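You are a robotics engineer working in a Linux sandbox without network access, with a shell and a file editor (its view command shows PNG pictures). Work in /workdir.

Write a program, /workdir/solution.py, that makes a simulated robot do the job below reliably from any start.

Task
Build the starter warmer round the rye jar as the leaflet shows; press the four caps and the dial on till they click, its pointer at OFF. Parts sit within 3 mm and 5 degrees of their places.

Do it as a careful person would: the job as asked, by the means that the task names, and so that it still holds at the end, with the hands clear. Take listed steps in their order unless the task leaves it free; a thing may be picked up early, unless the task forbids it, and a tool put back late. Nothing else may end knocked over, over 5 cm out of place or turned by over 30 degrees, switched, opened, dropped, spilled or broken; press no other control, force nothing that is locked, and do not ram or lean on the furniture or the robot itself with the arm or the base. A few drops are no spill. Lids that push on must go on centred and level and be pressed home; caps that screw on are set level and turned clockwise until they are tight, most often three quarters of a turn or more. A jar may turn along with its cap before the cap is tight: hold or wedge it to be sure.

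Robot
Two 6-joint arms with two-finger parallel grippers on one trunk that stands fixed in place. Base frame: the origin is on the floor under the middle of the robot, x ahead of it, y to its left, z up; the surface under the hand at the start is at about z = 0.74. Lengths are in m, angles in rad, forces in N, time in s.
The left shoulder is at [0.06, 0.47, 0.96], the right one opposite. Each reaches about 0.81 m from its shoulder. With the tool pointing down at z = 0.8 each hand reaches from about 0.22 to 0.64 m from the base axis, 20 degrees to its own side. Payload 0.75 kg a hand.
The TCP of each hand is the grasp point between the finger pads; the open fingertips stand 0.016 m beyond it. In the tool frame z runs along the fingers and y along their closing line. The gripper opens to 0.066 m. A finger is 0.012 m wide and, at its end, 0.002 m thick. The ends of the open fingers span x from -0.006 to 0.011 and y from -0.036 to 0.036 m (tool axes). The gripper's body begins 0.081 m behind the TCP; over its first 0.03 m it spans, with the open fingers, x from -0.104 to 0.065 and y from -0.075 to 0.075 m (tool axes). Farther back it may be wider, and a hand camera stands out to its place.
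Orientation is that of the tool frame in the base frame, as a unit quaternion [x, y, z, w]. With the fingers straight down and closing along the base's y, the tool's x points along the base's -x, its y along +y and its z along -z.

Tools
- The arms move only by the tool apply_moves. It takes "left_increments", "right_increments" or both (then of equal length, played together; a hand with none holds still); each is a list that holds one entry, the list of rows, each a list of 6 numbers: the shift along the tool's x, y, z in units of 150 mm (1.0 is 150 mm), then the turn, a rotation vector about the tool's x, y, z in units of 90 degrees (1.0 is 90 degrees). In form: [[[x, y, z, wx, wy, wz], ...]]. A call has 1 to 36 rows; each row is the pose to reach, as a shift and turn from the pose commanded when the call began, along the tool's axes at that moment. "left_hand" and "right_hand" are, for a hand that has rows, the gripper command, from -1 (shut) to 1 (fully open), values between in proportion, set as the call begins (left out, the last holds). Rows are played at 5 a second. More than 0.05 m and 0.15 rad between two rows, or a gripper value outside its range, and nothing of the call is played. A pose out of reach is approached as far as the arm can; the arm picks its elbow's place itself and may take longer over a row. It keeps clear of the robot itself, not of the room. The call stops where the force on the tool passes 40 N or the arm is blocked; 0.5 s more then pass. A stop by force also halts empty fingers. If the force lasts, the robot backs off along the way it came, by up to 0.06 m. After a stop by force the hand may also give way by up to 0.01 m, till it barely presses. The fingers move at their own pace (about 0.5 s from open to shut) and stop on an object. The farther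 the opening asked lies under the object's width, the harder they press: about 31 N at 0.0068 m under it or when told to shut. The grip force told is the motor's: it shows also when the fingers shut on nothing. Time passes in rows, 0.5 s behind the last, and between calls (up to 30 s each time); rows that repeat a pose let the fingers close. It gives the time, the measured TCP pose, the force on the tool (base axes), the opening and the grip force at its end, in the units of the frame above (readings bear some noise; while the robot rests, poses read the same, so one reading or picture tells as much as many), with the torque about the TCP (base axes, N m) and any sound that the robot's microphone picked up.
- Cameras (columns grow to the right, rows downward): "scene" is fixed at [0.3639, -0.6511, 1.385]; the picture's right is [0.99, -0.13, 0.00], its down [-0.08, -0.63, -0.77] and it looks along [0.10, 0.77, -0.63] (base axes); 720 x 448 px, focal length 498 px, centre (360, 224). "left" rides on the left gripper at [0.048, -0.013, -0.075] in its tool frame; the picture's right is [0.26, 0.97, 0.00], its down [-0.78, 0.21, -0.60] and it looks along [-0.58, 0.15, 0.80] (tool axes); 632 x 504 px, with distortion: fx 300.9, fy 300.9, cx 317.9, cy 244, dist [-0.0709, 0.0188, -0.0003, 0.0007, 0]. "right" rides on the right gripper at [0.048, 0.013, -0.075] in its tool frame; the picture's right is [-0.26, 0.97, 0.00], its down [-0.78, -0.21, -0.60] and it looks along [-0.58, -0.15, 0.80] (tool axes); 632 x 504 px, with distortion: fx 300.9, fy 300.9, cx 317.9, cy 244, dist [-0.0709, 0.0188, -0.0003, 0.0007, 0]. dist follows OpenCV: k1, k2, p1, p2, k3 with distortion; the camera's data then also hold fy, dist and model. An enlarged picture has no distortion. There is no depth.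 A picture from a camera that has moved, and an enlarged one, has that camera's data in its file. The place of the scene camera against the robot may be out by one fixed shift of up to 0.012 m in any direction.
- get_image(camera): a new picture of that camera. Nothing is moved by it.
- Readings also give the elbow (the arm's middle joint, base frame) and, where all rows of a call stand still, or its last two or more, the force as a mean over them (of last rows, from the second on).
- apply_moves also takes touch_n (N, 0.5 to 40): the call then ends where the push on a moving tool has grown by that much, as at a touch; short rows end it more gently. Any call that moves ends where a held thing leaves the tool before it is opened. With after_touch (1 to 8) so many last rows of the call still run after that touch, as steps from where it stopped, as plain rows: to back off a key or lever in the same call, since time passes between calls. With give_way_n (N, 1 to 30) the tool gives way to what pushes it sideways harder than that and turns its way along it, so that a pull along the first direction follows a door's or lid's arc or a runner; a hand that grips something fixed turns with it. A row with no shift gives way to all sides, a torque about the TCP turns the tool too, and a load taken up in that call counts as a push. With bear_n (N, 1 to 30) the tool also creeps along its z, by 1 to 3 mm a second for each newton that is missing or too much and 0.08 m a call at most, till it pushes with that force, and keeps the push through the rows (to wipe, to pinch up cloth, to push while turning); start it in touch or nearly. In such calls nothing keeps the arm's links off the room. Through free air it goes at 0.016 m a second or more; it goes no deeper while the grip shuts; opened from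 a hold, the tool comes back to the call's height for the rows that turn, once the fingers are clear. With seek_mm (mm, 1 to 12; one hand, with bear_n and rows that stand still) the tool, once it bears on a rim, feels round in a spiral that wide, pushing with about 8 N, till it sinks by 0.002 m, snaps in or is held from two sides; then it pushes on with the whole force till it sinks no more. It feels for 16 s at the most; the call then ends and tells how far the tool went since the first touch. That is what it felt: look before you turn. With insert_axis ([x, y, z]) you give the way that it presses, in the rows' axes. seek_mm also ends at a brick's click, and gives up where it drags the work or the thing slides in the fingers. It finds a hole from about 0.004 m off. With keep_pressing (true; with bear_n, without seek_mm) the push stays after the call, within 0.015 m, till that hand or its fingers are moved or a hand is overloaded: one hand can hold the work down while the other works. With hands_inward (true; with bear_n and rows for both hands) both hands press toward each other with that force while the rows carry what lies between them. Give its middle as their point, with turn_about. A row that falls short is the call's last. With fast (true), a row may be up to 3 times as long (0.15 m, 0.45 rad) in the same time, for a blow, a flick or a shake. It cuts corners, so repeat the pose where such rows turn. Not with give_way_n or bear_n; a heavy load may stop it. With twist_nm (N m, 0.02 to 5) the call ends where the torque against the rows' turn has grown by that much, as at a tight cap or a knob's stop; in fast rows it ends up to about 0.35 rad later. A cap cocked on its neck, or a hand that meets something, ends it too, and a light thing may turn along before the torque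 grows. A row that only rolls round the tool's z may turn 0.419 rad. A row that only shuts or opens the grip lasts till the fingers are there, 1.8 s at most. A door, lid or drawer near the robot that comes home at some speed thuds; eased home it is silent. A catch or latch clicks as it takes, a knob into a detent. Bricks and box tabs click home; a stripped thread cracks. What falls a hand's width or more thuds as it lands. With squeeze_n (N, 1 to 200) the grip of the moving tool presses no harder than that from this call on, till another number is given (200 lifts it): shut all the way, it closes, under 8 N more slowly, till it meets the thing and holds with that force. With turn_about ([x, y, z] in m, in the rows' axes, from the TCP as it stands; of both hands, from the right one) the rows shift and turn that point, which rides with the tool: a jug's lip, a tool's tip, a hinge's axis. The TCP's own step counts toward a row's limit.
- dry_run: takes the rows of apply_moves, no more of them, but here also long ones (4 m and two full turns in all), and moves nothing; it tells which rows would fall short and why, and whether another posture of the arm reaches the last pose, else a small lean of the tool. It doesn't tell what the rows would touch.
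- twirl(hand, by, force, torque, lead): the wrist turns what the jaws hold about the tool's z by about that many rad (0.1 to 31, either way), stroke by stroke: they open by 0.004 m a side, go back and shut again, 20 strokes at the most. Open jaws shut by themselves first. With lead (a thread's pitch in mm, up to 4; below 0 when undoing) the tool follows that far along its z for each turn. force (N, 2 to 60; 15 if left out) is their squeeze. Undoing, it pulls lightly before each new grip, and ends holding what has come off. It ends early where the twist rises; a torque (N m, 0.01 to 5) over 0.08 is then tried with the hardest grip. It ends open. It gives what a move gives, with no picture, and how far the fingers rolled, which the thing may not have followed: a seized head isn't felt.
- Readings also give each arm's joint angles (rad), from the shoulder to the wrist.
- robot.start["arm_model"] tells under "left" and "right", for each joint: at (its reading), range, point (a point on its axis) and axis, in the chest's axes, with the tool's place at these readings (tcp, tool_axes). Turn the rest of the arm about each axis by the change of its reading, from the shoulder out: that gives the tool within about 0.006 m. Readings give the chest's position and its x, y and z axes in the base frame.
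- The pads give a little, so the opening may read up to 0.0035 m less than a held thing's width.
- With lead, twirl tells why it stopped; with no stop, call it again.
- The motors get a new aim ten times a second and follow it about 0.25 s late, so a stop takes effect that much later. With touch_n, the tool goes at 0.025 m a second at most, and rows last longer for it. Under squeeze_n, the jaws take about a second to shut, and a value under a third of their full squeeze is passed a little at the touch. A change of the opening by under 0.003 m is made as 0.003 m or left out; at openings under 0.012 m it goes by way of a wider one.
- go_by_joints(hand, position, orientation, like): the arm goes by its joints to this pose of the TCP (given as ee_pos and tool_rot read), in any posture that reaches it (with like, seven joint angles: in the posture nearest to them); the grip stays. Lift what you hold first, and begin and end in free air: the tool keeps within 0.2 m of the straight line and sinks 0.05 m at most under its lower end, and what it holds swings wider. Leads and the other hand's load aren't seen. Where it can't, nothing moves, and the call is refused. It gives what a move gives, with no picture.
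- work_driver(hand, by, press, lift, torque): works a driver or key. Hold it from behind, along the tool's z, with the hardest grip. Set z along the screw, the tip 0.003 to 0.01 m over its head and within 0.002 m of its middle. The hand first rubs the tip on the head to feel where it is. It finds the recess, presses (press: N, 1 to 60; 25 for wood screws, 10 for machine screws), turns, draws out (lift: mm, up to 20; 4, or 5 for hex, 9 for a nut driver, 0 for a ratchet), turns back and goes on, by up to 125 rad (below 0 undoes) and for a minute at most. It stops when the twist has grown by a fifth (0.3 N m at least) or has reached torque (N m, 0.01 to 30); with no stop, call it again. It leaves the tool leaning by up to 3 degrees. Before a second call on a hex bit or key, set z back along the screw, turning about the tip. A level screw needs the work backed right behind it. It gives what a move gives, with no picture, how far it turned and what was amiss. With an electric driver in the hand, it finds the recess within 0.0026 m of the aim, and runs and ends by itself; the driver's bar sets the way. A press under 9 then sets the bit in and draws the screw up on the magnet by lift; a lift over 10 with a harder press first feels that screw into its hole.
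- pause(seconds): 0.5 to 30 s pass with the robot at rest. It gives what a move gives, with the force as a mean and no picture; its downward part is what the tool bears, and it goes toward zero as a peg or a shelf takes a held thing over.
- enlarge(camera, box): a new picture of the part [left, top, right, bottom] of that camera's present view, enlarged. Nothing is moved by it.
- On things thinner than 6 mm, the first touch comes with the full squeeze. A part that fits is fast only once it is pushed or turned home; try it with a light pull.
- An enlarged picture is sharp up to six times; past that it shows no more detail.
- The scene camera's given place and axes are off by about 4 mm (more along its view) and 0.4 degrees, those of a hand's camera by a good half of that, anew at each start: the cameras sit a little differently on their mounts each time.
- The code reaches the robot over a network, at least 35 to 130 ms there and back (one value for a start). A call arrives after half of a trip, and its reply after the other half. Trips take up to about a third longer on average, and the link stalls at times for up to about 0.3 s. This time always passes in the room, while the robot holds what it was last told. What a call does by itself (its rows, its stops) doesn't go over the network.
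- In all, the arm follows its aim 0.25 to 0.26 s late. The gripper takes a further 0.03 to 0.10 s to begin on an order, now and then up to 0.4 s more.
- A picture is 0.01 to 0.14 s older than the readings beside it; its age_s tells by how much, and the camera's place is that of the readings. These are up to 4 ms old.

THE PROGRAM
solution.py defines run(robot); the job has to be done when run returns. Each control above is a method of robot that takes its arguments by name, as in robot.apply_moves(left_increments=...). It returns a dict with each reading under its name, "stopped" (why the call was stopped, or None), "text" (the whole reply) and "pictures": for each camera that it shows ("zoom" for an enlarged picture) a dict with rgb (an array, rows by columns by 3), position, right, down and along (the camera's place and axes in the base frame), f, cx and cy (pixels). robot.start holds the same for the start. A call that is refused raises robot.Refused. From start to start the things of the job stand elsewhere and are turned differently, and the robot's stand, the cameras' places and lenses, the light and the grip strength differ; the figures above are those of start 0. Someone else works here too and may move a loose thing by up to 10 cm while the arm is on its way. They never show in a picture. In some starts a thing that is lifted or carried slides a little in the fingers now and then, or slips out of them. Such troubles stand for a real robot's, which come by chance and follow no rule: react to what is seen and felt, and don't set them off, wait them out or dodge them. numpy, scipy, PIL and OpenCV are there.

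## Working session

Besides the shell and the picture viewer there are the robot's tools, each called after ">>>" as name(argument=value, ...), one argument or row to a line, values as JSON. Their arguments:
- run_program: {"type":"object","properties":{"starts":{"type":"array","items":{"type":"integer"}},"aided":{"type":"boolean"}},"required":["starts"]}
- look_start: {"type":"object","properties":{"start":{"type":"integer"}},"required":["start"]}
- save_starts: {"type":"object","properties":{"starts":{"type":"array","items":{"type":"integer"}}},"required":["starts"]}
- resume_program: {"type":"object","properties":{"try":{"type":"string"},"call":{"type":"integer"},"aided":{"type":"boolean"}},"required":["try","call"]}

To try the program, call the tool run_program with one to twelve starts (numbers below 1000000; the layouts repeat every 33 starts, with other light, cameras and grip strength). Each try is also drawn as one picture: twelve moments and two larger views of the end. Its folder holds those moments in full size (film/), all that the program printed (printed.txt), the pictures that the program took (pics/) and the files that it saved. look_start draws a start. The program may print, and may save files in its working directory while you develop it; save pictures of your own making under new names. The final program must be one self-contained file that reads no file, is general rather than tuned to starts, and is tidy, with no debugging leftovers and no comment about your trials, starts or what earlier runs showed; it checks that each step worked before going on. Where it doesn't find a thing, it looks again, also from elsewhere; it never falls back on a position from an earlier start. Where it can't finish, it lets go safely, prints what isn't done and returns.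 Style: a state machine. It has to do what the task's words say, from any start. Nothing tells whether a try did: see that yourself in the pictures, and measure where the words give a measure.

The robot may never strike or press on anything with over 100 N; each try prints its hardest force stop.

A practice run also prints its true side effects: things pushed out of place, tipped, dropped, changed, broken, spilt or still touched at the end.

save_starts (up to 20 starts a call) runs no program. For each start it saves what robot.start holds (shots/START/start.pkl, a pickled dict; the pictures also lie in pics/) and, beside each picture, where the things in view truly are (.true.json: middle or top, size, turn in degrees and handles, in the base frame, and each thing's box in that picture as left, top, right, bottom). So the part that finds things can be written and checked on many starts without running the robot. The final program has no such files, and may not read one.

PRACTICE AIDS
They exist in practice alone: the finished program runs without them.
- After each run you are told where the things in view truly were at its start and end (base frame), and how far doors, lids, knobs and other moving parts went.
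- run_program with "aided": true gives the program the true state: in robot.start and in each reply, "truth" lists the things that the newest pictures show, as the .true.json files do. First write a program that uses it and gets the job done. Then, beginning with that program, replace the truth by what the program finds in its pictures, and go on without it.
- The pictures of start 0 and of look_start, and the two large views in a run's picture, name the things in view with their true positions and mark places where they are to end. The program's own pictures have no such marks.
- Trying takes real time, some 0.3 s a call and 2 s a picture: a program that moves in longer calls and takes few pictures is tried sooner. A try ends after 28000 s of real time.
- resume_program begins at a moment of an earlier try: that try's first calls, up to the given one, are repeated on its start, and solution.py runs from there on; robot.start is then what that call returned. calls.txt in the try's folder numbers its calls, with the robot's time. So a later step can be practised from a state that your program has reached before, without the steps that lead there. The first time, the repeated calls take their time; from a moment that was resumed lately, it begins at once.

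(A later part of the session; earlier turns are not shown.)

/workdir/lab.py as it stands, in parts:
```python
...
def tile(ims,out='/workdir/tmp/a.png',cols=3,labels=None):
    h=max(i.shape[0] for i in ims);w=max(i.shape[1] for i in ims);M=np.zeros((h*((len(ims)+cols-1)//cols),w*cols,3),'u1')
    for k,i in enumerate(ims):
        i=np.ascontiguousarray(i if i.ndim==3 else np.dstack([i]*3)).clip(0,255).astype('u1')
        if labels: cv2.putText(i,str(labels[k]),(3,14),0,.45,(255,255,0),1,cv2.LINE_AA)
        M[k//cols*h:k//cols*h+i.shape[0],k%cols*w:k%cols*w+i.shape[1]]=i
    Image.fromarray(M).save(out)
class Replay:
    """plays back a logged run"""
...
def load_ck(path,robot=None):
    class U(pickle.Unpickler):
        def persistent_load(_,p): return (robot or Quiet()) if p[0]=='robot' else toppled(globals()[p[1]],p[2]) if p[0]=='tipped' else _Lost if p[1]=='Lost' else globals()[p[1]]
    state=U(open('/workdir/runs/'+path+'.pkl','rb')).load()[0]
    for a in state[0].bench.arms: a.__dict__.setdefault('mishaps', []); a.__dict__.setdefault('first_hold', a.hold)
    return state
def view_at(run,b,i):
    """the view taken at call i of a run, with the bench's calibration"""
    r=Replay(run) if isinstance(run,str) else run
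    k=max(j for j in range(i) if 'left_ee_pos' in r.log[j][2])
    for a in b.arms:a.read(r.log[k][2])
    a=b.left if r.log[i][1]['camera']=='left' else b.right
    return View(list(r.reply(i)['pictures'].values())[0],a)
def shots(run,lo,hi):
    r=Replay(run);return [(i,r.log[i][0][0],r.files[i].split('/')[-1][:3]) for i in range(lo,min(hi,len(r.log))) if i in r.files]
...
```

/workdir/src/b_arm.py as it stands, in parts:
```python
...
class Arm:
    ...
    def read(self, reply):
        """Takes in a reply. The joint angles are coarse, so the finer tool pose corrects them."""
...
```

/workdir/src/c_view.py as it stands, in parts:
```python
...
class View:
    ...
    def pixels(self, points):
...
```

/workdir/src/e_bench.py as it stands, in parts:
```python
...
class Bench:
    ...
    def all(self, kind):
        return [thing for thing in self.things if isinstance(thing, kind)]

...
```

```bash
cd /workdir; cat src/e_bench.py; cat lab.py | head -70; cat tmp/v9.py
```

```text
# ---------------------------------------------------------------- the bench

WORKSPACE = (0.2, 0.84, -0.54, 0.56)
TABLE_TOP = block(0, 1.2, -1, 1, 0.6, TABLE)
TRUNK = block(-0.3, 0.186, -0.4, 0.4, 0.6, 0.95)
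NEIGHBOURS = [block(0.2, 1, 0.54, 1, TABLE, 0.86), block(0.7, 1, -1, -0.36, TABLE, 1.0)]
UNSURVEYED = [block(0.2, 0.75, -0.6, 0.6, TABLE, 0.885),
              Solid([(x, y, z) for x, z in ((0.62, TABLE), (0.78, 1.04), (1.0, TABLE)) for y in (-1, 1)])]
SURVEY_SPOTS = {"left": ((0.33, 0.05), (0.55, 0.05), (0.66, 0.15), (0.6, 0.33), (0.35, 0.33)),
                "right": ((0.33, -0.02), (0.55, -0.02), (0.62, -0.25), (0.38, -0.25))}
# Height, distance toward the shoulder, and in degrees how far round the base and how far turned the camera is.
BASE_POSTURES = ((0.32, 0.1, 0, 0), (0.25, 0.14, 70, -50), (0.25, 0.05, 0, -115), (0.24, 0.24, 0, -20),
                 (0.3, 0.18, -60, -30), (0.25, 0.14, -70, 60), (0.25, 0.05, 0, 115), (0.3, 0.18, 60, 40))


def clearance(bulk, solids, enough=0.03):
    """The least room between some balls and some solids, told up to what is enough."""
    least, lows, highs = enough, bulk[:, :3] - bulk[:, 3:] - enough, bulk[:, :3] + bulk[:, 3:] + enough
    lowest, highest = lows.min(0), highs.max(0)
    for solid in solids:
        low, high = solid.corners.min(0), solid.corners.max(0)
        if (highest > low).all() and (lowest < high).all():
            near = bulk[((highs > low) & (lows < high)).all(1)]
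            least = (solid.gap(near[:, :3]) - near[:, 3]).min(initial=least)
    return least


def is_base(found):
    return found.support > 0.65 and found.count > 90


class Clutter:
    """All that is neither bare table nor a known thing, taken to stand some centimetres high."""
    top = TABLE + 0.05

    def __init__(self, views, solids):
        self.grid = grid = Grid(*WORKSPACE, 0.004)
        bare, steepest = np.zeros((2, len(grid.ys), len(grid.xs)))
        for view in views:
            wood, shown = grid.seen(view, view.mask("wood"), TABLE)
            hidden = grid.seen(view, view.shade(solids, 6), TABLE)[0] > 0
            steep = shown * np.where(hidden, 0.01, unit(view.eye - grid.points(TABLE))[..., 2])
            bare, steepest = np.where(steep > steepest, np.maximum(wood, hidden), bare), np.maximum(steep, steepest)
        patches = cv2.connectedComponents(cv2.morphologyEx((bare > 0.5).astype("u1"), cv2.MORPH_OPEN, np.ones((3, 3), "u1")))[1]
        taken = (patches != np.bincount(patches[patches > 0]).argmax()).astype("u1")
        taken = cv2.morphologyEx(taken, cv2.MORPH_OPEN, np.ones((4, 4), "u1"))
        taken[[0, -1]] = taken[:, [0, -1]] = 1
        self.distance = (cv2.distanceTransform(1 - taken, cv2.DIST_L2, 5) - cv2.distanceTransform(taken, cv2.DIST_L2, 5)) * grid.cell
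        self.corners = np.array([(WORKSPACE[0], WORKSPACE[2], TABLE), (WORKSPACE[1], WORKSPACE[3], self.top)])

    def gap(self, points):
        column, row = np.clip(self.grid.cells(points), 0, np.array(self.distance.shape[::-1]) - 1).T
        return np.maximum(self.distance[row, column], points[:, 2] - self.top)


class Bench:
    """What is known of the things on the table, and the means to look at them and to move among them."""

    def __init__(self, robot):
        self.robot = robot
        self.left, self.right = self.arms = Arm(robot, "left"), Arm(robot, "right")
        self.lenses = {arm: robot.start["pictures"][arm.name] for arm in self.arms}
        self.base, self.clutter = Base(flat(z=BASE_TOP)), None
        self.things, self.parked = [], set()
        self.stands, self.sightings = [], []  # the poses that the base has had, and how the hands saw it there

    def all(self, kind):
        return [thing for thing in self.things if isinstance(thing, kind)]

    def carrier(self, thing):
        """What a thing stands in or on, or None where that is the table."""
        return next((other for other in self.things if thing in other.riders), None)

    def loose(self):
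        """The parts that stand on the table."""
        return [part for part in self.all((Dial, Plate, Jar, Frame, Cap, Lid, Toppled)) if not self.carrier(part)]

    def nearer(self, frame):
        return min(self.arms, key=lambda arm: np.linalg.norm(arm.shoulder[:2] - frame[:2, 3]))

    def lifted(self, thing):
        if self.carrier(thing):
            self.carrier(thing).riders.remove(thing)

    def bodies(self, *without):
        return [solid for thing in self.things if thing not in without for solid in thing.bodies()]

    def obstacles(self, *without):
        return [TABLE_TOP, TRUNK] + NEIGHBOURS + ([self.clutter] if self.clutter else UNSURVEYED) + self.bodies(*without)

    # ---- moving

    def route(self, arm, goal, hand, solids):
        """The lowest way up, across and down to a set of joint readings that keeps clear, or None."""
        def room(path):
            return clearance(np.vstack([arm.bulk(joints, hand) for joints in path]), solids)

        def rise(joints, height):
            tool = arm.tool_at(joints)
            count = int(np.ceil(max(height - tool[2, 3], 0) / 0.03))
            return [joints] + [arm.drawn_in(raised(tool, (height - tool[2, 3]) * (k + 1) / count)) for k in range(count)]

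        ends = min(room([arm.joints]), room([goal]))
        best = None
        for height in np.arange(min(arm.tool[2, 3], arm.tool_at(goal)[2, 3]), 1.14, 0.025):
            up, down = rise(arm.joints, height), rise(goal, height)[::-1]
            if any(joints is None for joints in up + down):
                break
            across = list(np.linspace(up[-1], down[0], int(abs(down[0] - up[-1]).max() / 0.04) + 2))
            free = min(room(across) - 0.01, room(up + down))
            if best is None or free > best[0] + 0.001:
                best = free, up[1:] + up[-1:] * (len(up) > 1) + across[-1:] * (1 + (len(down) > 1)) + down[1:]
            if free > min(0.015, ends - 0.001) and room(across) > 0.02:
                break
        return best[1] if best and best[0] > min(0, ends - 0.011) else None

    def travel(self, arm, goal, opening=None):
        """Takes an arm to a set of joint readings, and sets its fingers there; the other arm gets out of the way first."""
        other = self.left if arm is self.right else self.right
        if other not in self.parked:
            self.park(other)
        self.go(arm, goal)
        if opening is not None and abs(opening - arm.opening) > 0.0015:
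            arm.grip(opening)

    def go(self, arm, goal):
        hand = hand_balls(round(arm.opening, 3))
        if arm.load:
            hand = np.vstack([hand, balls(carry(inverse(arm.hold), arm.load.skin()), 0)])
        path = None if goal is None else self.route(arm, goal, hand, self.obstacles(arm.load))
        if path is None:
            raise Setback(f"there is no clear way for the {arm.name} arm")
        self.parked.discard(arm)
        arm.pursue(path, rest=2)

    def park(self, arm):
        self.go(arm, arm.solve(pointing_down((0.33, 0.45 * arm.side, 1.06), 0)))
        self.parked.add(arm)

    # ---- looking

    def picture(self, arm, around=None, margin=0.02):
        """A new picture from a hand at rest; enlarged, where points are given, to what lies round them."""
        if around is None:
            return View(self.robot.get_image(camera=arm.name)["pictures"][arm.name], arm)
        whole = View(self.lenses[arm], arm)
        pixels = whole.pixels(around)
        pad = margin * whole.focal / np.linalg.norm(around.mean(0) - whole.eye)
        low, high = np.clip(pixels.min(0) - pad, 0, whole.size), np.clip(pixels.max(0) + pad, 0, whole.size)
        size = whole.size * np.clip(((high - low) / whole.size).max(), 1 / 5, 1)
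        corner = np.clip((low + high - size) / 2, 0, whole.size - size)
        box = [int(round(value)) for value in (*corner, *corner + size)]
        return View(self.robot.enlarge(camera=arm.name, box=box)["pictures"]["zoom"], arm)

    def face(self, arm, target, height, away=0.0, round_by=0.0, turn=0.0, opening=WIDEST):
        """Shows a point to a hand's camera, from a height over it and some way toward the shoulder."""
        bearing = arm.bearing(target)
        for extra in np.arange(0, 0.3, 0.02):
            eye = target + height * UP - rot([0, 0, bearing + round_by]) @ [away, 0, 0] - rot([0, 0, bearing]) @ [extra, 0, 0]
            joints = arm.solve(arm.looking(eye, target, bearing + turn))
            if joints is not None and clearance(arm.bulk(joints, hand_balls(WIDEST)), self.obstacles()) > 0.015:
                self.travel(arm, joints, opening)
                return True
        return False

    def screens(self, thing, *without):
        """The solids that can hide a part of a thing."""
        return [solid for solid in self.bodies(thing, *without, *self.all(Pane))
                if solid.corners[:, 2].max() > thing.frame[2, 3] + 0.005]

    def marks(self, kinds, without=None):
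        """The outline, in the base's frame, of what it has of some kinds of things."""
        inward = inverse(self.base.frame)
        return joined(*[(mark.outline, inward @ mark.frame, [solid.at(inward) for solid in self.screens(mark)])
                        for mark in [self.base] + self.base.riders if isinstance(mark, kinds) and mark is not without])

    # ---- calibration

    def glimpse_base(self, view, middle, half):
        """What is most like the base in one picture, allowing for a camera whose pose is known only roughly."""
        grid = Grid(middle[0] - half, middle[0] + half, middle[1] - half, middle[1] + half, 0.004)
        image, shown = Base.mosaic([view], grid)
        yaws = Base.yaws()
        scores = np.array([likeness(image, shown, *Base.pattern(*grid.stencil(0.165, yaw))) for yaw in yaws])
        guesses = [self.base.frame]
        for sector in np.split(np.arange(len(yaws)), 6):
            for score, row, column in grid.peaks(scores[sector].max(0), 2, 0.05):
                if score > 0.6 * scores.max():
                    guesses.append(flat(grid.xs[column], grid.ys[row], BASE_TOP, yaws[sector[scores[sector, row, column].argmax()]]))
        outline, reaches = self.marks((Base, Frame)), np.array([10, 7, 4, 2.5, 1.5, 1]) * MM
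        fits = [fit([view], outline, guess, [0.03] * 3 + [0.1] * 3, reaches) for guess in guesses]
        return max(fits, key=lambda found: found.count * found.support)

    def search_base(self):
        """Looks for the base from place after place; what is lost in glare often shows in an enlarged picture."""
        for arm, x, y in ((self.left, 0.46, 0.08), (self.left, 0.56, 0.1), (self.left, 0.38, 0.02),
                          (self.right, 0.5, -0.1), (self.left, 0.48, 0.25), (self.right, 0.4, -0.2)):
            if self.face(arm, np.array([x, y, BASE_TOP]), 0.36, 0.1, opening=0):
                found = self.glimpse_base(self.picture(arm), (x, y), 0.3)
                if found.support > 0.4 and not is_base(found):
                    view = self.picture(arm, carry(found.frame, Base.solids[0].corners), 0.04)
                    found = self.glimpse_base(view, found.frame[:2, 3], 0.2)
                if is_base(found):
                    return self.base.move(level(found.frame, BASE_TOP))
        raise Setback("the base is not in sight")

    def sight_base(self, arm, count):
        """Measures the base from so many postures of an arm, and corrects the arm's errors by them."""
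        middle, seen = carry(self.base.frame, [0, -0.0285, 0]), 0
        for height, away, round_by, turn in BASE_POSTURES:
            if seen == count or not self.face(arm, middle, height, away, round_by * DEG, turn * DEG, opening=0):
                continue
            view = self.picture(arm, self.base.bodies()[0].corners, 0.015 if seen > 2 else 0.04)
            found = self.glimpse_base(view, middle, 0.2)
            if is_base(found):
                seen += 1
                spread = np.linalg.inv(found.information) + np.diag([0.2 * MM] * 3 + [0.0007] * 3) ** 2
                self.sightings.append((arm, view.joints, inverse(view.frame) @ found.frame, len(self.stands) - 1,
                                       np.linalg.cholesky(np.linalg.inv(spread)).T))
                self.adjust()
        if seen < count * 0.6:
            raise Lost(self.base, f"is not seen well enough by the {arm.name} camera")

    def calibrate(self, count):
        """Measures the base where it now stands with both hands."""
        self.stands.append(self.base.frame)
        for arm in self.arms:
            self.sight_base(arm, count)

    def adjust(self):
        """Finds the encoder offsets, camera mounts and base poses that explain all sightings of the base."""
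        stands, split = self.stands, 2 * len(ERRORS)
        spreads = np.r_[ERRORS, ERRORS, np.ones(3 * len(stands))]

        def misses(values):
            for arm, errors in zip(self.arms, (values * spreads)[:split].reshape(2, -1)):
                arm.correct(errors)
            self.stands = [stand @ flat(x, y, 0, yaw) for stand, (x, y, yaw) in zip(stands, values[split:].reshape(-1, 3))]
            return np.concatenate([values] + [weight @ untwist(inverse(arm.tool_at(joints) @ arm.mount @ seen) @ self.stands[k])
                                              for arm, joints, seen, k, weight in self.sightings])

        values = np.r_[self.left.errors, self.right.errors, np.zeros(3 * len(stands))] / spreads
        misses(least_squares(misses, values, x_scale="jac", loss="soft_l1", f_scale=2, max_nfev=12).x)
        self.base.move(self.stands[-1])

    # ---- finding things

    def overview(self, arm, spots):
        """Pictures from high above some places on the table."""
        return [self.picture(arm) for x, y in spots
                if self.face(arm, np.array([x, y, TABLE]), 0.38, 0.08, 0, -arm.bearing((x, y)))]

    def learn_wood(self, arm, views):
        """Notes the table's colour in a hand's camera; all other colours are judged against it."""
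        grid = Grid(0.3, 0.64, -0.3, 0.33, 0.005)
        seen = [grid.seen(view, view.rgb.astype("f4"), TABLE) for view in views]
        if seen:
            arm.wood = np.median(np.vstack([image[shown] for image, shown in seen]), 0)

    def find(self, kind, views, count, *without):
        """Up to so many things of a kind, off the known ones but some; both their pattern and their outline have to fit."""
        finds = []
        for score, frame in candidates(kind, views, WORKSPACE, count + 2, self.bodies(*without)):
            frame = kind.turned(frame, views)
            found = fit(views, kind.outline, frame, [0.004, 0.004, 1e-5, 1e-5, 1e-5, 0.05], COARSE[1:4],
                        self.screens(kind(frame), *without))
            if found.support > kind.hint:
                finds.append((score + found.support, kind(found.frame)))
        return [thing for _, thing in sorted(finds, key=lambda find: -find[0])[:count]]

    def take_stock(self, views):
        """Finds all things in the pictures; returns the names of those that are missing."""
        self.things, missing = [self.base], []
        for view in views:
            view.place()
        for kind, count in ((Leaflet, 1), (Lid, 1), (Frame, 1), (Jar, 1), (PaneRack, 1), (PostRack, 1), (Plate, 1),
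                            (Dial, 1), (Cap, 4)):
            found = self.find(kind, views, count)
            self.things += found
            missing += [kind.name] * (count - len(found))
        for rack_kind, kind in ((PostRack, Post), (PaneRack, Pane)):
            for rack in self.all(rack_kind):
                rack.riders = [kind(rack.frame @ flat(0, y, RACK_FLOOR - TABLE)) for y in rack.slots]
                self.things += rack.riders
        if not missing:
            self.clutter = Clutter(views, self.bodies())
        return missing

    def relocate(self, thing):
        """Looks for a thing from above: round its last place, and then all over the table."""
        if isinstance(thing, Base):
            return self.search_base()
        if isinstance(thing, (Post, Pane)):
            raise Lost(thing, "has fallen")
        kind, (x, y) = thing.upright if isinstance(thing, Toppled) else type(thing), thing.frame[:2, 3]
        rounds = ((self.nearer(thing.frame), ((x, y), (x - 0.08, y + 0.06), (x + 0.05, y - 0.06))),
                  *((arm, SURVEY_SPOTS[arm.name]) for arm in self.arms))
        views = []
        for arm, spots in rounds:
            views += self.overview(arm, spots)
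            found = views and self.find(kind, views, 1, thing, *thing.riders)
            if found:
                turn = wrap(yaw_of(found[0].frame) - yaw_of(thing.frame), thing.period or 2 * np.pi)
                thing.move(flat(*found[0].frame[:3, 3], yaw_of(thing.frame) + turn))
                if kind.clicks:
                    self.things[self.things.index(thing)] = self.inspect(thing, kind)
                return
        raise Lost(thing, "is nowhere to be seen")

    def inspect(self, part, kind):
        """Looks from close by at whether the dial or a cap stands, lies or is upside down; returns it as what it is."""
        arm = self.nearer(part.frame)
        views = [self.picture(arm, part.bodies()[0].corners, 0.025) for side in np.array([0, 70, -70]) * DEG
                 if self.face(arm, part.frame[:3, 3], 0.17, 0.1, side, side)]
        spread, screens, tries = [0.006, 0.006, 0.002, 0.001, 0.001, 0.2], self.screens(part), []
        for tip, yaw in [(0.0, 0.0), (np.pi, 0.0)] + [(QUARTER, yaw) for yaw in np.arange(0, 360, 20) * DEG]:
            shape, merit = toppled(kind, tip), 0.0
            frame = fit(views, shape.outline, part.frame @ flat(yaw=yaw), spread, COARSE, screens).frame
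            for view in views:
                found = fit([view], shape.outline, frame, spread, FINE, screens)
                merit += (found.support - end_over_end(kind, found.frame @ shape.attitude, view)) / len(views)
            tries.append((merit, shape(level(frame, TABLE))))
        merit, best = max(tries, key=lambda each: each[0])
        self.robot.note("inspect", kind.name, round(merit, 2), best.tip, best.frame[:2, 3] * 1e3, yaw_of(best.frame) / DEG)
        if merit < 0.55:
            raise Lost(part, "does not show from close by")
        return best if best.tip else kind(kind.turned(best.frame, views))
"""offline helpers: exec(open('/workdir/lab.py').read())"""
import glob as _g, pickle, sys, json, time
for _f in sorted(_g.glob('/workdir/src/*.py')): exec(compile(open(_f).read(),_f,'exec'))
from PIL import Image, ImageDraw
np.set_printoptions(precision=3,suppress=True,linewidth=200)
def overlay(view,items,k=1,im=None):
    im=cv2.resize(view.rgb,None,fx=k,fy=k,interpolation=cv2.INTER_CUBIC) if im is None else im
    for pts,col in items:
        for u in view.pixels(np.asarray(pts).reshape(-1,3)):
            if np.all(abs(u)<5e3): cv2.circle(im,tuple(int(a) for a in np.round(((u+.5)*k-.5)*16)),16,col,-1,cv2.LINE_AA,4)
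    return im
def wire(solid,n=12):
    h=ConvexHull(solid.corners);P=[]
    for i,s in enumerate(h.simplices):
        for j,nb in enumerate(h.neighbors[i]):
            if nb>i and abs(h.equations[i,:3]@h.equations[nb,:3])<.9999:
                a,b=solid.corners[np.delete(s,j)];P.append(a+np.linspace(0,1,n)[:,None]*(b-a))
    return np.vstack(P)
def tile(ims,out='/workdir/tmp/a.png',cols=3,labels=None):
    h=max(i.shape[0] for i in ims);w=max(i.shape[1] for i in ims);M=np.zeros((h*((len(ims)+cols-1)//cols),w*cols,3),'u1')
    for k,i in enumerate(ims):
        i=np.ascontiguousarray(i if i.ndim==3 else np.dstack([i]*3)).clip(0,255).astype('u1')
        if labels: cv2.putText(i,str(labels[k]),(3,14),0,.45,(255,255,0),1,cv2.LINE_AA)
        M[k//cols*h:k//cols*h+i.shape[0],k%cols*w:k%cols*w+i.shape[1]]=i
    Image.fromarray(M).save(out)
class Replay:
    """plays back a logged run"""
    class Refused(Exception): pass
    def __init__(s,run):
        s.dir=f'/workdir/runs/{run}';s.log=pickle.load(open(s.dir+'/log.pkl','rb'));s.i=0
        files=sorted((f for f in _g.glob(s.dir+'/pics/*.png') if '/000_' not in f),key=lambda f:int(f.split('/')[-1].split('_')[0]))
        s.files={}
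        idx=[i for i,l in enumerate(s.log) if i and l[2].get('pictures')]
        for i,f in zip(idx[::-1],files[::-1]): s.files[i]=f
        s.start=s.reply(0);s.truth=s.start.get('truth')
    def reply(s,i):
        r=dict(s.log[i][2])
        if 'refused' in r: raise s.Refused(r['refused'])
        r['pictures']={c:dict(p,rgb=np.array(Image.open(s.files[i] if i else f'{s.dir}/pics/000_{c}.png').convert('RGB'))) for c,p in r['pictures'].items() if i or _g.glob(f'{s.dir}/pics/000_{c}.png')}
        return r
    def __getattr__(s,name):
        if name.startswith('_'): raise AttributeError(name)
        def call(**k):
            s.i+=1
            if s.i>=len(s.log) or s.log[s.i][0]!=name: raise EOFError(f'replay ends at {s.i}: {name}')
            return s.reply(s.i)
        return call
def truth(start):
    seen={}
    for c in('scene','left','right'):
        for t in json.load(open(f'/workdir/shots/{start}/pics/000_{c}.true.json'))['things']: seen[(t['name'],tuple(t['centre']))]=t
    return list(seen.values())
class Shot:
    def __init__(s,n): s.start=pickle.load(open(f'/workdir/shots/{n}/start.pkl','rb'))
def load_cal(run):
    r=Replay(run);c=pickle.load(open(r.dir+'/cal.pkl','rb'));b=Bench(r);b.base=Base(c['base'])
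    if 'errors' not in c:
        b.sightings=[(b.left if s[0]=='left' else b.right,)+s[1:] for s in c['sight']];b.base[2,3]=BASE_TOP
        for a in b.arms:a.correct(np.r_[c['cal'][a.name][0],np.zeros(11)])
        b.calibrate();m=b.calibrate();print(run,np.sqrt((m**2).mean(1)).round(1),carry(b.base,[0,-.0285,0])-[t for t in c['truth'] if t['name']=='warmer base'][0]['centre'])
        c['errors']=[a.errors for a in b.arms];c['base']=b.base;pickle.dump(c,open(r.dir+'/cal.pkl','wb'))
    for a,e in zip(b.arms,c['errors']):a.correct(e)
    return r,b,c
def views_of(r,b):
    """all hand views of a replay with their log index"""
    out=[]
    for i,l in enumerate(r.log):
        if 'left_ee_pos' in l[2]:
            for a in b.arms:a.read(l[2])
        elif l[0] in('get_image','enlarge') and l[1]['camera']!='scene':
exec(open('/workdir/lab.py').read())
ims=[];L=[];R={}
for a in sys.argv[1:]:
    run,i=a.split(':');r=R.setdefault(run,None) or Replay(run);R[run]=r
    i=max(k for k in r.files if k<=int(i))
    ims.append(cv2.resize(np.array(Image.open(r.files[i]).convert('RGB')),(440,352),interpolation=cv2.INTER_AREA));L.append(run[-7:]+':%d'%i)
tile(ims,cols=4,labels=L)
```

```bash
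cd /workdir; grep -v "glide" runs/042_start31/trace.txt | cut -c1-220 | awk '/Setback: the dial is not in its place/{print NR}' ; grep -n "" runs/042_start31/trace.txt | cut -c1-240 | grep -B22 -A6 "dial is not in its place"; python3 tmp/v9.py 042_start31:423 042_start31:432 042_start31:450 042_start31:451; sed -n 70,110p lab.py
```

```text
81
73:   drag [-1.   7.5  0.   0.   0.  18.8] 0.98 [11.9 -2.  -3.2] 9.700000000000001
74:   drag [-0.1  8.4  0.   0.   0.  24. ] 0.94 [10.2 -0.6 -0.6] 9.700000000000001
75:   drag [-5.   5.6  0.   0.   0.  22. ] 0.98 [2.9 5.5 3. ] 9.6
76:@379 502s arrange
77:@398 554s choose
78:pick dial left tilt 25 cost 3.5 [0.388 0.309] -> [ 0.376 -0.064] -170
79:   sight dial [ 1.6  0.8  0.1 -0.5 -1.4 60.9] 1.0 96
80:   glide -1.8,-2.4,10/3 -1.8,-1.0,9/2 -1.2,-0.0,8/1 0.2,-0.8,8/2 -0.4,0.7,7/2 -0.1,0.9,7/2 0.7,-0.7,7/2 -0.0,0.1,6/2 -0.4,0.6,5/2 -1.0,0.9,4/1 -0.5,0.2,2/3 -0.9,0.6,-1/3
81:   sight dial [-0.2  0.2 -0.3  0.  -2.1  6.7] 0.99 95
82:   grip [ 0.4  1.3  0.3 -4.2  8.5 -6.5] 26.0
83:   hold [-0.4 -0.2  0.1  1.5  4.5  3.8] 1.0 63
84:   base [-0.3  0.2  0.1  0.  -0.2  1.7] 0.94 80 4
85:   hold [ 0.  -0.2 -0.1  1.3  1.   2.6] 1.0 63
86:   base [ 0.4 -0.4  1.   0.1 -0.9 -1.5] 0.92 82 4
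87:   [443 617.4s] the left tool went since the first touch: [-0.0019, -0.0024, -0.0062] | stopped in row 1 (left hand): it sank and bears again, or is held from two sides; the commanded pose is now the measured one
88:   glide -0.8,3.9,14/0 -0.6,2.2,14/1 -0.2,1.8,14/-0 -0.1,0.1,16/0 0.7,-0.8,16/1 -1.0,0.8,12/0 -0.7,-0.3,14/-0 -0.6,-0.5,14/1 -0.2,-0.8,14/1 0.4,-1.1,15/2 0.0,-0.7,14/1 0.0,-0.6,14/2 -0.2,-0.3,13/-0 -0.2,-0.2,12/0 -0.1,-0.2,12/2 0.2,-0.4,
89:   seek [-3.7  1.   2.3 -0.4 27.4 12.6]
90:   down 2.3 [-1.   1.5 -1. ]
91:   bear 10 [ 4.6 -6.4  9.5] [-0.   0.3 -0. ]
92:   bear 15 [ 2.9 -6.8 11.2] [-0.   0.4 -0.1]
93:   base [-0.3  0.2 -0.2  0.  -0.4  3. ] 0.94 97 4
94:   check [   1.1   -0.1    0.1    0.8    0.  2654.8] 0.2 19
95:Setback: the dial is not in its place.
96:@451 626s recover
97:Setback: the dial is nowhere to be seen.
98:@480 668s recover
99:Setback: the dial is nowhere to be seen.
100:@506 704s recover
101:Setback: the dial is nowhere to be seen.
        elif l[0] in('get_image','enlarge') and l[1]['camera']!='scene':
            a=b.left if l[1]['camera']=='left' else b.right
            v=View(list(r.reply(i)['pictures'].values())[0],a);v.index=i;v.zoom=l[0]=='enlarge';out.append(v)
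    return out
STARTS=(0,1,2,4,5,7,9,13,15,16,18,19)
def rectify(v,F,half,size=440,step=5,gamma=1,label=''):
    res=2*half/size;s=(np.arange(size)-size/2+.5)*res;X,Y=np.meshgrid(s,-s)
    im=sample(v.rgb,v.pixels(carry(F,np.stack([X,Y,0*X],-1))));im=(255*(im/255)**gamma).astype('u1');o=im.copy()
    for m in range(-int(half*1e3/step)*step,int(half*1e3)+1,step):
        u=int(round(size/2+m*1e-3/res-.5));cv2.line(o,(u,0),(u,size),(255,0,0));cv2.line(o,(0,size-1-u),(size,size-1-u),(255,0,0))
        cv2.putText(im,str(m),(u-6,size-3),0,.35,(0,0,255));cv2.putText(im,str(m),(0,size-u+3),0,.35,(0,0,255))
    im=cv2.addWeighted(im,.7,o,.3,0);cv2.putText(im,label,(30,14),0,.45,(255,255,0),1,cv2.LINE_AA);return im
def upright(v,c):
    d=unit((np.array(c)-v.eye)*[1,1,0]);return pose(np.stack([np.cross(d,UP),UP,-d],1),c)

class _Lost(Lost):
    def __init__(s,*a): Exception.__init__(s,*a)
class Quiet:
    def note(s,*a): print('  ',*[np.round(x,1) if isinstance(x,(np.ndarray,np.floating)) else x for x in a])
def load_ck(path,robot=None):
    class U(pickle.Unpickler):
        def persistent_load(_,p): return (robot or Quiet()) if p[0]=='robot' else toppled(globals()[p[1]],p[2]) if p[0]=='tipped' else _Lost if p[1]=='Lost' else globals()[p[1]]
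    state=U(open('/workdir/runs/'+path+'.pkl','rb')).load()[0]
    for a in state[0].bench.arms: a.__dict__.setdefault('mishaps', []); a.__dict__.setdefault('first_hold', a.hold)
    return state
def view_at(run,b,i):
    """the view taken at call i of a run, with the bench's calibration"""
    r=Replay(run) if isinstance(run,str) else run
    k=max(j for j in range(i) if 'left_ee_pos' in r.log[j][2])
    for a in b.arms:a.read(r.log[k][2])
    a=b.left if r.log[i][1]['camera']=='left' else b.right
    return View(list(r.reply(i)['pictures'].values())[0],a)
def shots(run,lo,hi):
    r=Replay(run);return [(i,r.log[i][0][0],r.files[i].split('/')[-1][:3]) for i in range(lo,min(hi,len(r.log))) if i in r.files]
def drawn(view,outline,frame,reach=.0012,screens=(),k=1):
    m=measure(view,outline,frame,reach,screens);im=overlay(view,[(carry(frame,m[:,:3]),(255,0,0))],k)
    for r in m:
        if r[7]>5: cv2.circle(im,tuple(int(a) for a in np.round(((r[3:5]+.5)*k-.5)*16)),16,(0,255,0),-1,cv2.LINE_AA,4)
    return im

class _A: pass
```

View /workdir/tmp/a.png

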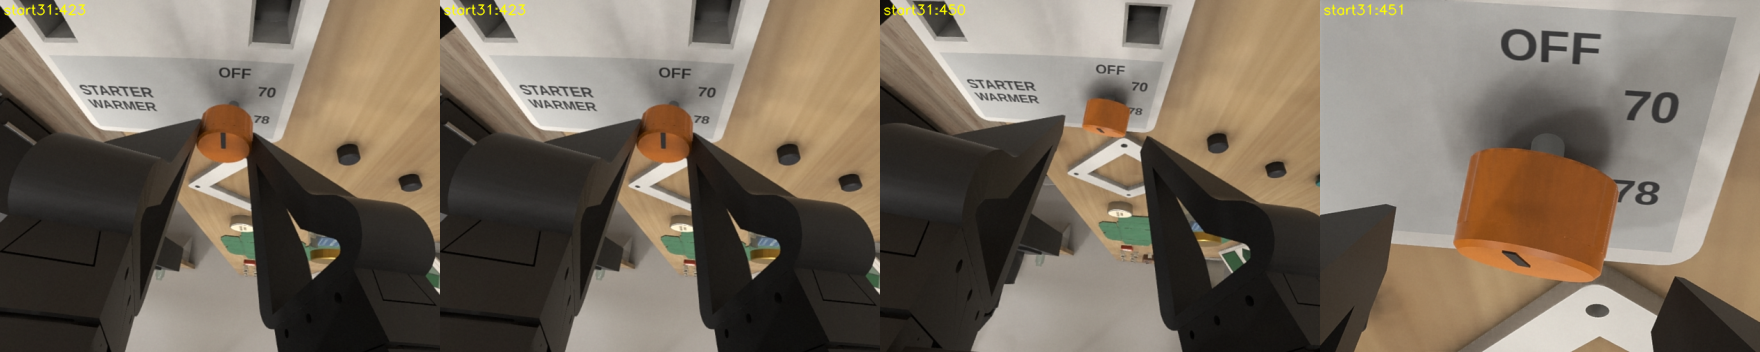

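```bash
cd /workdir; sed -n 88p runs/042_start31/trace.txt; cat > tmp/v10.py <<'E'
exec(open('/workdir/lab.py').read())
r=Replay('042_start31');print(shots(r,398,520))
job,_=load_ck('042_start31/ck_451');b=job.bench
seat=job.steps[0][0];F=b.base.frame@seat.place
ims=[];L=[]
for i in sorted(r.files):
    if 414<i<520:
        v=view_at(r,b,i);u=v.pixels(F[:3,3]+[0,0,.012]);h=.04*v.focal/np.linalg.norm(F[:3,3]-v.eye)
        if (u>0).all() and (u<v.size).all():
            M=np.array([[150/h,0,150-u[0]*150/h],[0,150/h,150-u[1]*150/h]])
            ims.append(cv2.warpAffine(v.rgb,M,(300,300),flags=cv2.INTER_CUBIC));L.append(i)
tile(ims[:15],cols=5,labels=L)
E
python3 tmp/v10.py; cat src/b_arm.py
```

```text
   glide -0.8,3.9,14/0 -0.6,2.2,14/1 -0.2,1.8,14/-0 -0.1,0.1,16/0 0.7,-0.8,16/1 -1.0,0.8,12/0 -0.7,-0.3,14/-0 -0.6,-0.5,14/1 -0.2,-0.8,14/1 0.4,-1.1,15/2 0.0,-0.7,14/1 0.0,-0.6,14/2 -0.2,-0.3,13/-0 -0.2,-0.2,12/0 -0.1,-0.2,12/2 0.2,-0.4,12/2 0.4,-0.4,11/2 0.7,-0.3,11/3 0.7,-0.5,10/9


# ---------------------------------------------------------------- arms

UPPER_ARM = np.array([0.05955, 0.0, 0.3])
FOREARM = 0.3
HAND = 0.1998
FINGERTIP = 0.016
WIDEST = 0.066
LOWEST_JOINTS = np.array([-2.9, -1.6, 0.45, -2.6, 0.3, -2.9])
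HIGHEST_JOINTS = np.array([2.9, 1.19, 2.9, 2.6, 2.1, 2.9])
ROW_SHIFT, ROW_TURN, MOST_ROWS = 0.045, 0.14, 36
STIFFNESS = np.array([43, 265, 227, 78, 37, 10])  # of the joints, in N m per radian
FRICTION = 2.5  # the upward force, in newtons, that a hand reads as it sinks freely
TOUCH = 5.0  # the rise in force, in newtons, that tells of a touch
ERRORS = np.array([0.012] * 3 + [0.05] * 3 + [0.002] * 3 + [0.004] * 3 + [0.003, 0.003, 0.0015, 0.005, 0.005])
PAD = np.array([(x, 0, z) for z in np.linspace(-0.016, FINGERTIP, 33) for x in np.linspace(-0.002, 0.009, 12)])


def finger(sign, opening):
    """One finger in the tool frame, as rings of (z, x from, x to, thickness)."""
    rings = ((FINGERTIP, -0.003, 0.009, 0.002), (-0.016, -0.007, 0.018, 0.012), (-0.052, -0.013, 0.03, 0.02),
             (-0.081, -0.016, 0.03, 0.024))
    return np.array([(x, sign * (opening / 2 + y), z) for z, x0, x1, thick in rings for x in (x0, x1)
                     for y in (0, thick)])


@lru_cache(maxsize=None)
def hand_balls(opening):
    """The fingers, the gripper's body, its camera and the wrist as balls (x, y, z, radius) in the tool frame."""
    fingers = []
    for sign in (-1, 1):
        rings = finger(sign, opening).reshape(-1, 4, 3)
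        rings = np.concatenate([rings, (rings[:, :2] + rings[:, 2:]) / 2], 1)
        fingers += [near + share * (far - near) for near, far in zip(rings, rings[1:]) for share in np.arange(5) / 5]
    body = [(x, y, -0.089) for x in np.linspace(-0.04, 0.04, 7) for y in np.linspace(-0.069, 0.069, 11)]
    bracket = [(x, y, -0.095) for x in np.linspace(-0.098, -0.055, 4) for y in np.linspace(-0.026, 0.026, 5)]
    camera = [(x, y, z) for x, z in ((0.042, -0.074), (0.059, -0.084), (0.059, -0.1), (0.059, -0.116))
              for y in np.linspace(-0.026, 0.026, 5)]
    wrist = [(x, y, z) for z in np.linspace(-0.125, -0.225, 6) for x in (-0.025, 0.025) for y in (-0.025, 0.025)]
    return np.vstack([balls(np.vstack(fingers), 0), balls(body + bracket + camera, 0.011), balls(wrist, 0.025)])


def balls(centres, radius):
    return np.c_[centres, np.full(len(centres), radius)]


class Arm:
    """One arm: its kinematics with the encoder errors taken out, and moves that allow for its friction."""

    def __init__(self, robot, name):
        self.robot, self.name = robot, name
        self.side = side = 1 if name == "left" else -1
        self.shoulder = np.array([0.06, 0.47 * side, 0.96])
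        self.axes = np.array([[0, 0, -side], [0, 1, 0], [0, 1, 0], [0, 0, -side], [0, 1, 0], [0, 0, -side]], float)
        self.links = np.array([self.shoulder, (0, 0, 0), UPPER_ARM, (0, 0, FOREARM), (0, 0, 0), (0, 0, 0)])
        lens = [[0.2561 * side, 0.9666, 0], [-0.7757, 0.2055 * side, -0.5966], [-0.5768, 0.1528 * side, 0.8025]]
        self.drawn_mount = pose(rot(rotvec(np.transpose(lens))), (0.0478, -0.0128 * side, -0.0747))
        self.correct(np.zeros(len(ERRORS)))
        # A joint starts to move once its aim leads its reading by more than this band.
        self.band = np.array([[-1.8, -28, -4, 3 * side - 1.5, -8, -2.5], [1.8, 6, 10, 3 * side + 1.5, 0, 2.5]]) / 1000
        self.load = None  # what it holds
        self.hold = self.first_hold = None  # the tool's pose in that thing's frame, now and as it was gripped
        self.mishaps = []  # the tool's poses at which something went wrong
        self.clicked = False  # whether the last sound was of something snapping home
        self.wood = WOOD  # how this arm's camera shows the table
        self.read(robot.start)
        self.aim = self.joints  # what the joints were last told

    def correct(self, errors):
        """Takes on estimates of the encoder offsets and of how the camera and the shoulder are seated."""
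        self.errors, self.offsets = errors, errors[:6]
        self.mount = self.drawn_mount @ twist(errors[6:12])
        self.root = flat(*self.shoulder) @ twist(np.r_[errors[12:], 0]) @ flat(*-self.shoulder)

    def chain(self, joints):
        frame, frames = np.eye(4), []
        for axis, link, angle in zip(self.axes, self.links, joints):
            frame = frame @ pose(rot(axis * angle), link)
            frames.append(frame)
        return np.array(frames), frame @ flat(z=HAND)

    def forward(self, joints):
        return self.chain(joints)[1]

    def jacobian(self, joints):
        frames, tool = self.chain(joints)
        axes = np.einsum("nij,nj->ni", frames[:, :3, :3], self.axes)
        return np.r_[np.cross(axes, tool[:3, 3] - frames[:, :3, 3]).T, axes.T]

    def solve(self, tool):
        """The joint readings that put the tool truly at this pose, or None where it is out of reach."""
        tool = inverse(self.root) @ tool
        wrist = tool[:3, 3] - HAND * tool[:3, 2] - self.shoulder
        upper, crook = np.linalg.norm(UPPER_ARM), np.arctan2(UPPER_ARM[0], UPPER_ARM[2])
        cosine = (wrist @ wrist - upper ** 2 - FOREARM ** 2) / (2 * upper * FOREARM)
        if abs(cosine) > 1:
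            return None
        bend, bearing = np.arccos(cosine), np.arctan2(wrist[1], wrist[0])
        lift = np.arctan2(np.hypot(*wrist[:2]), wrist[2]) - np.arctan2(FOREARM * np.sin(bend), upper + FOREARM * cosine)
        rest = (rot([0, 0, bearing]) @ rot([0, lift + bend, 0])).T @ tool[:3, :3]
        joints = np.array([-self.side * bearing, lift - crook, bend + crook,
                           -self.side * np.arctan2(rest[1, 2], rest[0, 2]), np.arccos(np.clip(rest[2, 2], -1, 1)),
                           -self.side * np.arctan2(rest[2, 1], -rest[2, 0])]) - self.offsets
        return joints if (joints > LOWEST_JOINTS).all() and (joints < HIGHEST_JOINTS).all() else None

    def drawn_in(self, tool, most=0.3):
        """Joint readings for the nearest pose toward the shoulder that is within reach, or None."""
        inward = unit(self.shoulder[:2] - tool[:2, 3])
        for distance in np.arange(0, most, 0.004):
            joints = self.solve(flat(*inward * distance) @ tool)
            if joints is not None:
                return joints

    def bulk(self, joints, hand):
        """Where the hand's balls, and those of the forearm, lie at these readings."""
        frames, tool = self.chain(joints + self.offsets)
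        forearm = np.linspace(frames[2, :3, 3], frames[3, :3, 3], 12)
        return np.vstack([balls(carry(self.root @ tool, hand[:, :3]), hand[:, 3]), balls(carry(self.root, forearm), 0.04)])

    def read(self, reply):
        """Takes in a reply. The joint angles are coarse, so the finer tool pose corrects them."""
        coarse = np.delete(reply[self.name + "_joint angles"], 2)
        tool, slope = self.forward(coarse), self.jacobian(coarse)
        turn = Rotation.from_quat(reply[self.name + "_tool_rot"]).as_matrix()
        miss = np.r_[reply[self.name + "_ee_pos"] - tool[:3, 3], rotvec(turn @ tool[:3, :3].T)]
        noise = np.diag([0.1] * 3 + [0.7] * 3) ** 2 / 0.6 ** 2
        self.joints = coarse + slope.T @ np.linalg.solve(slope @ slope.T + noise, miss)
        self.opening = reply[self.name + "_opening"]
        self.force = np.array(reply[self.name + "_wrist_force"])

    def tool_at(self, joints):
        return self.root @ self.forward(joints + self.offsets)

    @property
    def tool(self):
        return self.tool_at(self.joints)

    def bearing(self, place):
        return np.arctan2(place[1] - self.shoulder[1], place[0] - self.shoulder[0])

    def play(self, aims, opening=None, touching=False, **options):
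        """Plays rows given as joint aims. In free air, the joints that slid tell where the aim truly lies."""
        start, before = self.aim, self.joints
        origin = inverse(self.forward(start))
        units = np.array([0.15] * 3 + [np.pi / 2] * 3)
        options[self.name + "_increments"] = [[(untwist(origin @ self.forward(aim)) / units).tolist() for aim in aims]]
        if opening is not None:
            options[self.name + "_hand"] = float(np.clip(2 * opening / WIDEST - 1, -1, 1))
        reply = self.robot.apply_moves(**options)
        self.read(reply)
        for sound in re.findall(r"\b(snap|click|pop)", " ".join(re.findall("heard.*", reply["text"]))):
            self.clicked = sound != "pop"
        self.aim = self.joints if reply["stopped"] else aims[-1]
        if "out of reach" in reply["text"]:
            self.aim = self.joints + np.clip(self.aim - self.joints, *self.band)
        if not touching:
            lead = self.aim - self.joints
            last_leg = np.sign(aims[-1] - ([start] + list(aims))[-min(len(aims) + 1, 6)])
            slid = ((self.joints - before) * last_leg > 0.01) & (not reply["stopped"])
            self.aim = self.aim + 0.6 * (np.where(slid, self.edge(last_leg), np.clip(lead, *self.band)) - lead)
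        return reply

    def edge(self, way):
        """The leads at which the joints are about to move, each one way (1), the other (-1) or not at all (0)."""
        return self.band.mean(0) + way * (self.band[1] - self.band[0]) / 2

    def aims_along(self, path):
        """Joint aims that make the readings follow a path, with each joint's dead band taken up."""
        aims, previous, lead = [], self.joints, np.clip(self.aim - self.joints, *self.band)
        for joints in path:
            share = np.clip((joints - previous) / 0.001, -1, 1)
            share = np.where(abs(share) < 0.3, 0, share)
            lead = lead + abs(share) * (self.edge(np.sign(share)) - lead)
            aims.append(joints + lead)
            previous = joints
        return aims

    def fastest_rise(self, joints):
        """How far the shoulder may rise in a row: stretched far, above all with a heavy load, it stalls when hurried."""
        reach = np.linalg.norm(self.forward(joints)[:2, 3] - self.shoulder[:2])
        return np.interp(reach + 0.08 * bool(self.load and self.load.heavy), (0.68, 0.72, 0.78), (ROW_TURN, 0.04, 0.01))

    def drive(self, aims, rest=0, **options):
        """Plays joint aims, cut into rows and calls of lawful size; a stop ends it and is left to the caller."""
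        rows, previous = [], self.aim
        for aim in aims:
            steps = np.array([self.jacobian(joints) @ (aim - previous) for joints in np.linspace(previous, aim, 4)])
            count = int(max((np.linalg.norm(steps.reshape(-1, 2, 3), axis=2) / [ROW_SHIFT, ROW_TURN]).max(),
                            (previous[1] - aim[1]) / self.fastest_rise(previous))) + 1
            rows += [previous + (aim - previous) * (k + 1) / count for k in range(count)]
            previous = aim
        rows += rows[-1:] * rest
        for first in range(0, len(rows), MOST_ROWS):
            reply = self.play(rows[first:first + MOST_ROWS], **options)
            if reply["stopped"]:
                break
        return reply

    def line(self, start, goal, stride=0.035):
        """Joint readings along a straight line between two tool poses, or None where it leaves the reach."""
        shift, turn = goal[:3, 3] - start[:3, 3], rotvec(goal[:3, :3] @ start[:3, :3].T)
        count = int(max(np.linalg.norm(shift) / stride, np.linalg.norm(turn) / 0.12)) + 1
        path = [self.solve(pose(rot(turn * k / count) @ start[:3, :3], start[:3, 3] + shift * k / count))
                for k in range(1, count + 1)]
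        if any(joints is None for joints in path) or (abs(np.diff(path, axis=0)) > 1).any():
            return None
        return path

    def shift(self, goal, stride=0.035, **options):
        """Takes the tool along a straight line."""
        path = self.line(self.tool, goal, stride)
        if path is None or abs(path[0] - self.joints).max() > 1:
            raise Setback(f"the {self.name} arm cannot reach {goal[:3, 3].round(3)}")
        self.pursue(path, **options)

    def pursue(self, path, **options):
        """Goes along a path of joint readings on which nothing should stop it."""
        stopped = self.drive(self.aims_along(path), **options)["stopped"]
        if stopped:
            raise Setback(f"the {self.name} arm was stopped: {stopped}")

    def glide(self, goal, point, gate=0.0, step=0.002):
        """Eases a point of the tool down to its goal, steering it sideways; it lingers at the gate's height till in line.

        Returns how far it ends over the goal: it stops higher where it bears on something.
        """
        lead = np.clip(self.aim - self.joints, *self.band)
        unloaded, behind, waits = max(self.force[2], FRICTION), 0.0, 0
        miss = carry(self.tool, point) - carry(goal, point)
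        while miss[2] > 0.0005 and behind < 0.009 and self.force[2] < unloaded + TOUCH:
            inside = miss[2] < gate - 0.006
            pace = 0.5 if gate and abs(miss[2] - gate) < 0.003 else 1 + (inside and miss[2] > 0.01)
            down = min(step * pace, miss[2] + 0.0005)
            if 0 < miss[2] - gate < 2 * step and np.hypot(*miss[:2]) > 0.0007 and waits < 6:
                down, waits = 0.0003, waits + 1
            here, lower = self.solve(raised(goal, miss[2])), self.solve(raised(goal, miss[2] - down))
            if here is None or lower is None:
                raise Setback(f"the {self.name} arm cannot reach {goal[:3, 3].round(3)}")
            slope = self.jacobian(self.joints + self.offsets)
            slope = slope[:3] + np.cross(slope[3:].T, self.tool[:3, :3] @ point).T
            move = lower - here
            move[[0, 4]] -= (0.05 if inside else 0.5) * np.linalg.solve(slope[:2, [0, 4]], np.clip(miss[:2], -0.004, 0.004))
            way = np.sign(move) * (abs(move) > 0.0004)
            taken_up = np.where(way * (self.edge(0.6 * way) - lead) > 0, self.edge(0.6 * way) - lead, 0)
            lead = lead + taken_up
            stopped = self.drive([self.aim + taken_up + move], touching=True)["stopped"]
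            self.check_hold()
            before, miss = miss, carry(self.tool, point) - carry(goal, point)
            behind = np.inf if stopped else max(0.0, 0.8 * behind + down - (before[2] - miss[2]))
            self.robot.note("glide", miss * 1e3, self.force)
        return miss[2]

    def bear(self, *forces):
        """Presses straight down with each of some forces in turn, till something clicks."""
        anchor, levers = self.joints, -self.jacobian(self.joints + self.offsets)[2]
        for force in forces:
            aim = anchor + self.edge(np.clip(force * levers, -1, 1)) + force * levers / STIFFNESS
            stopped = self.drive(np.linspace(self.aim, aim, 4)[1:], touching=True)["stopped"]
            self.robot.note("bear", force, self.force, (self.tool[:3, 3] - self.tool_at(anchor)[:3, 3]) * 1e3)
            if stopped or self.clicked:
                break

    def seek(self, width):
        """Bears down lightly and feels round till the held part sinks into its place, or is held from two sides.

        Where that ends without a stop, the aim is unknown; a further touch sets it back to the readings.
        """
        down = (-self.tool[2, :3]).tolist()
        if not self.play([self.aim], touching=True, bear_n=8, seek_mm=width / MM, insert_axis=down)["stopped"]:
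            levers = -self.jacobian(self.joints + self.offsets)[2]
            self.aim = self.joints + self.edge(np.clip(8 * levers, -1, 1)) + 8 * levers / STIFFNESS
            self.play([self.aim + 8 * levers / STIFFNESS], touching=True, touch_n=1)
        self.grip(None)

    def grip(self, opening):
        """Opens or shuts the fingers, or leaves them, while the joints rest in the middle of their dead bands."""
        self.drive([self.joints + self.edge(0)], rest=3, opening=opening, touching=True)

    def has_hold(self):
        """Whether its load is still between the fingers."""
        return self.opening > max(self.load.width - 0.006, 0.0007)

    def check_hold(self):
        if self.load and not self.has_hold():
            raise Setback(f"the {self.load.name} is no longer between the fingers")

    def looking(self, eye, target, yaw):
        """Tool pose that shows the target above the fingers, from a camera at eye that faces along yaw."""
        sight = self.mount[:3, :3] @ unit(np.array([0.0, -0.42, 1.0]))
        level, wanted = pointing_down((0, 0, 0), yaw)[:3, :3], unit(np.subtract(target, eye))
        axis = np.cross(level @ sight, wanted)
        turn = rot(unit(axis) * np.arctan2(np.linalg.norm(axis), wanted @ level @ sight)) @ level
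        return pose(turn, eye - turn @ self.mount[:3, 3])Traceback (most recent call last):
  File "/workdir/tmp/v10.py", line 2, in <module>
    r=Replay('042_start31');print(shots(r,398,520))
                                  ~~~~~^^^^^^^^^^^
  File "<string>", line 103, in shots
  File "<string>", line 30, in __init__
FileNotFoundError: [Errno 2] No such file or directory: '/workdir/runs/<__main__.Replay object at 0x7f6210cdcd70>/log.pkl'
```

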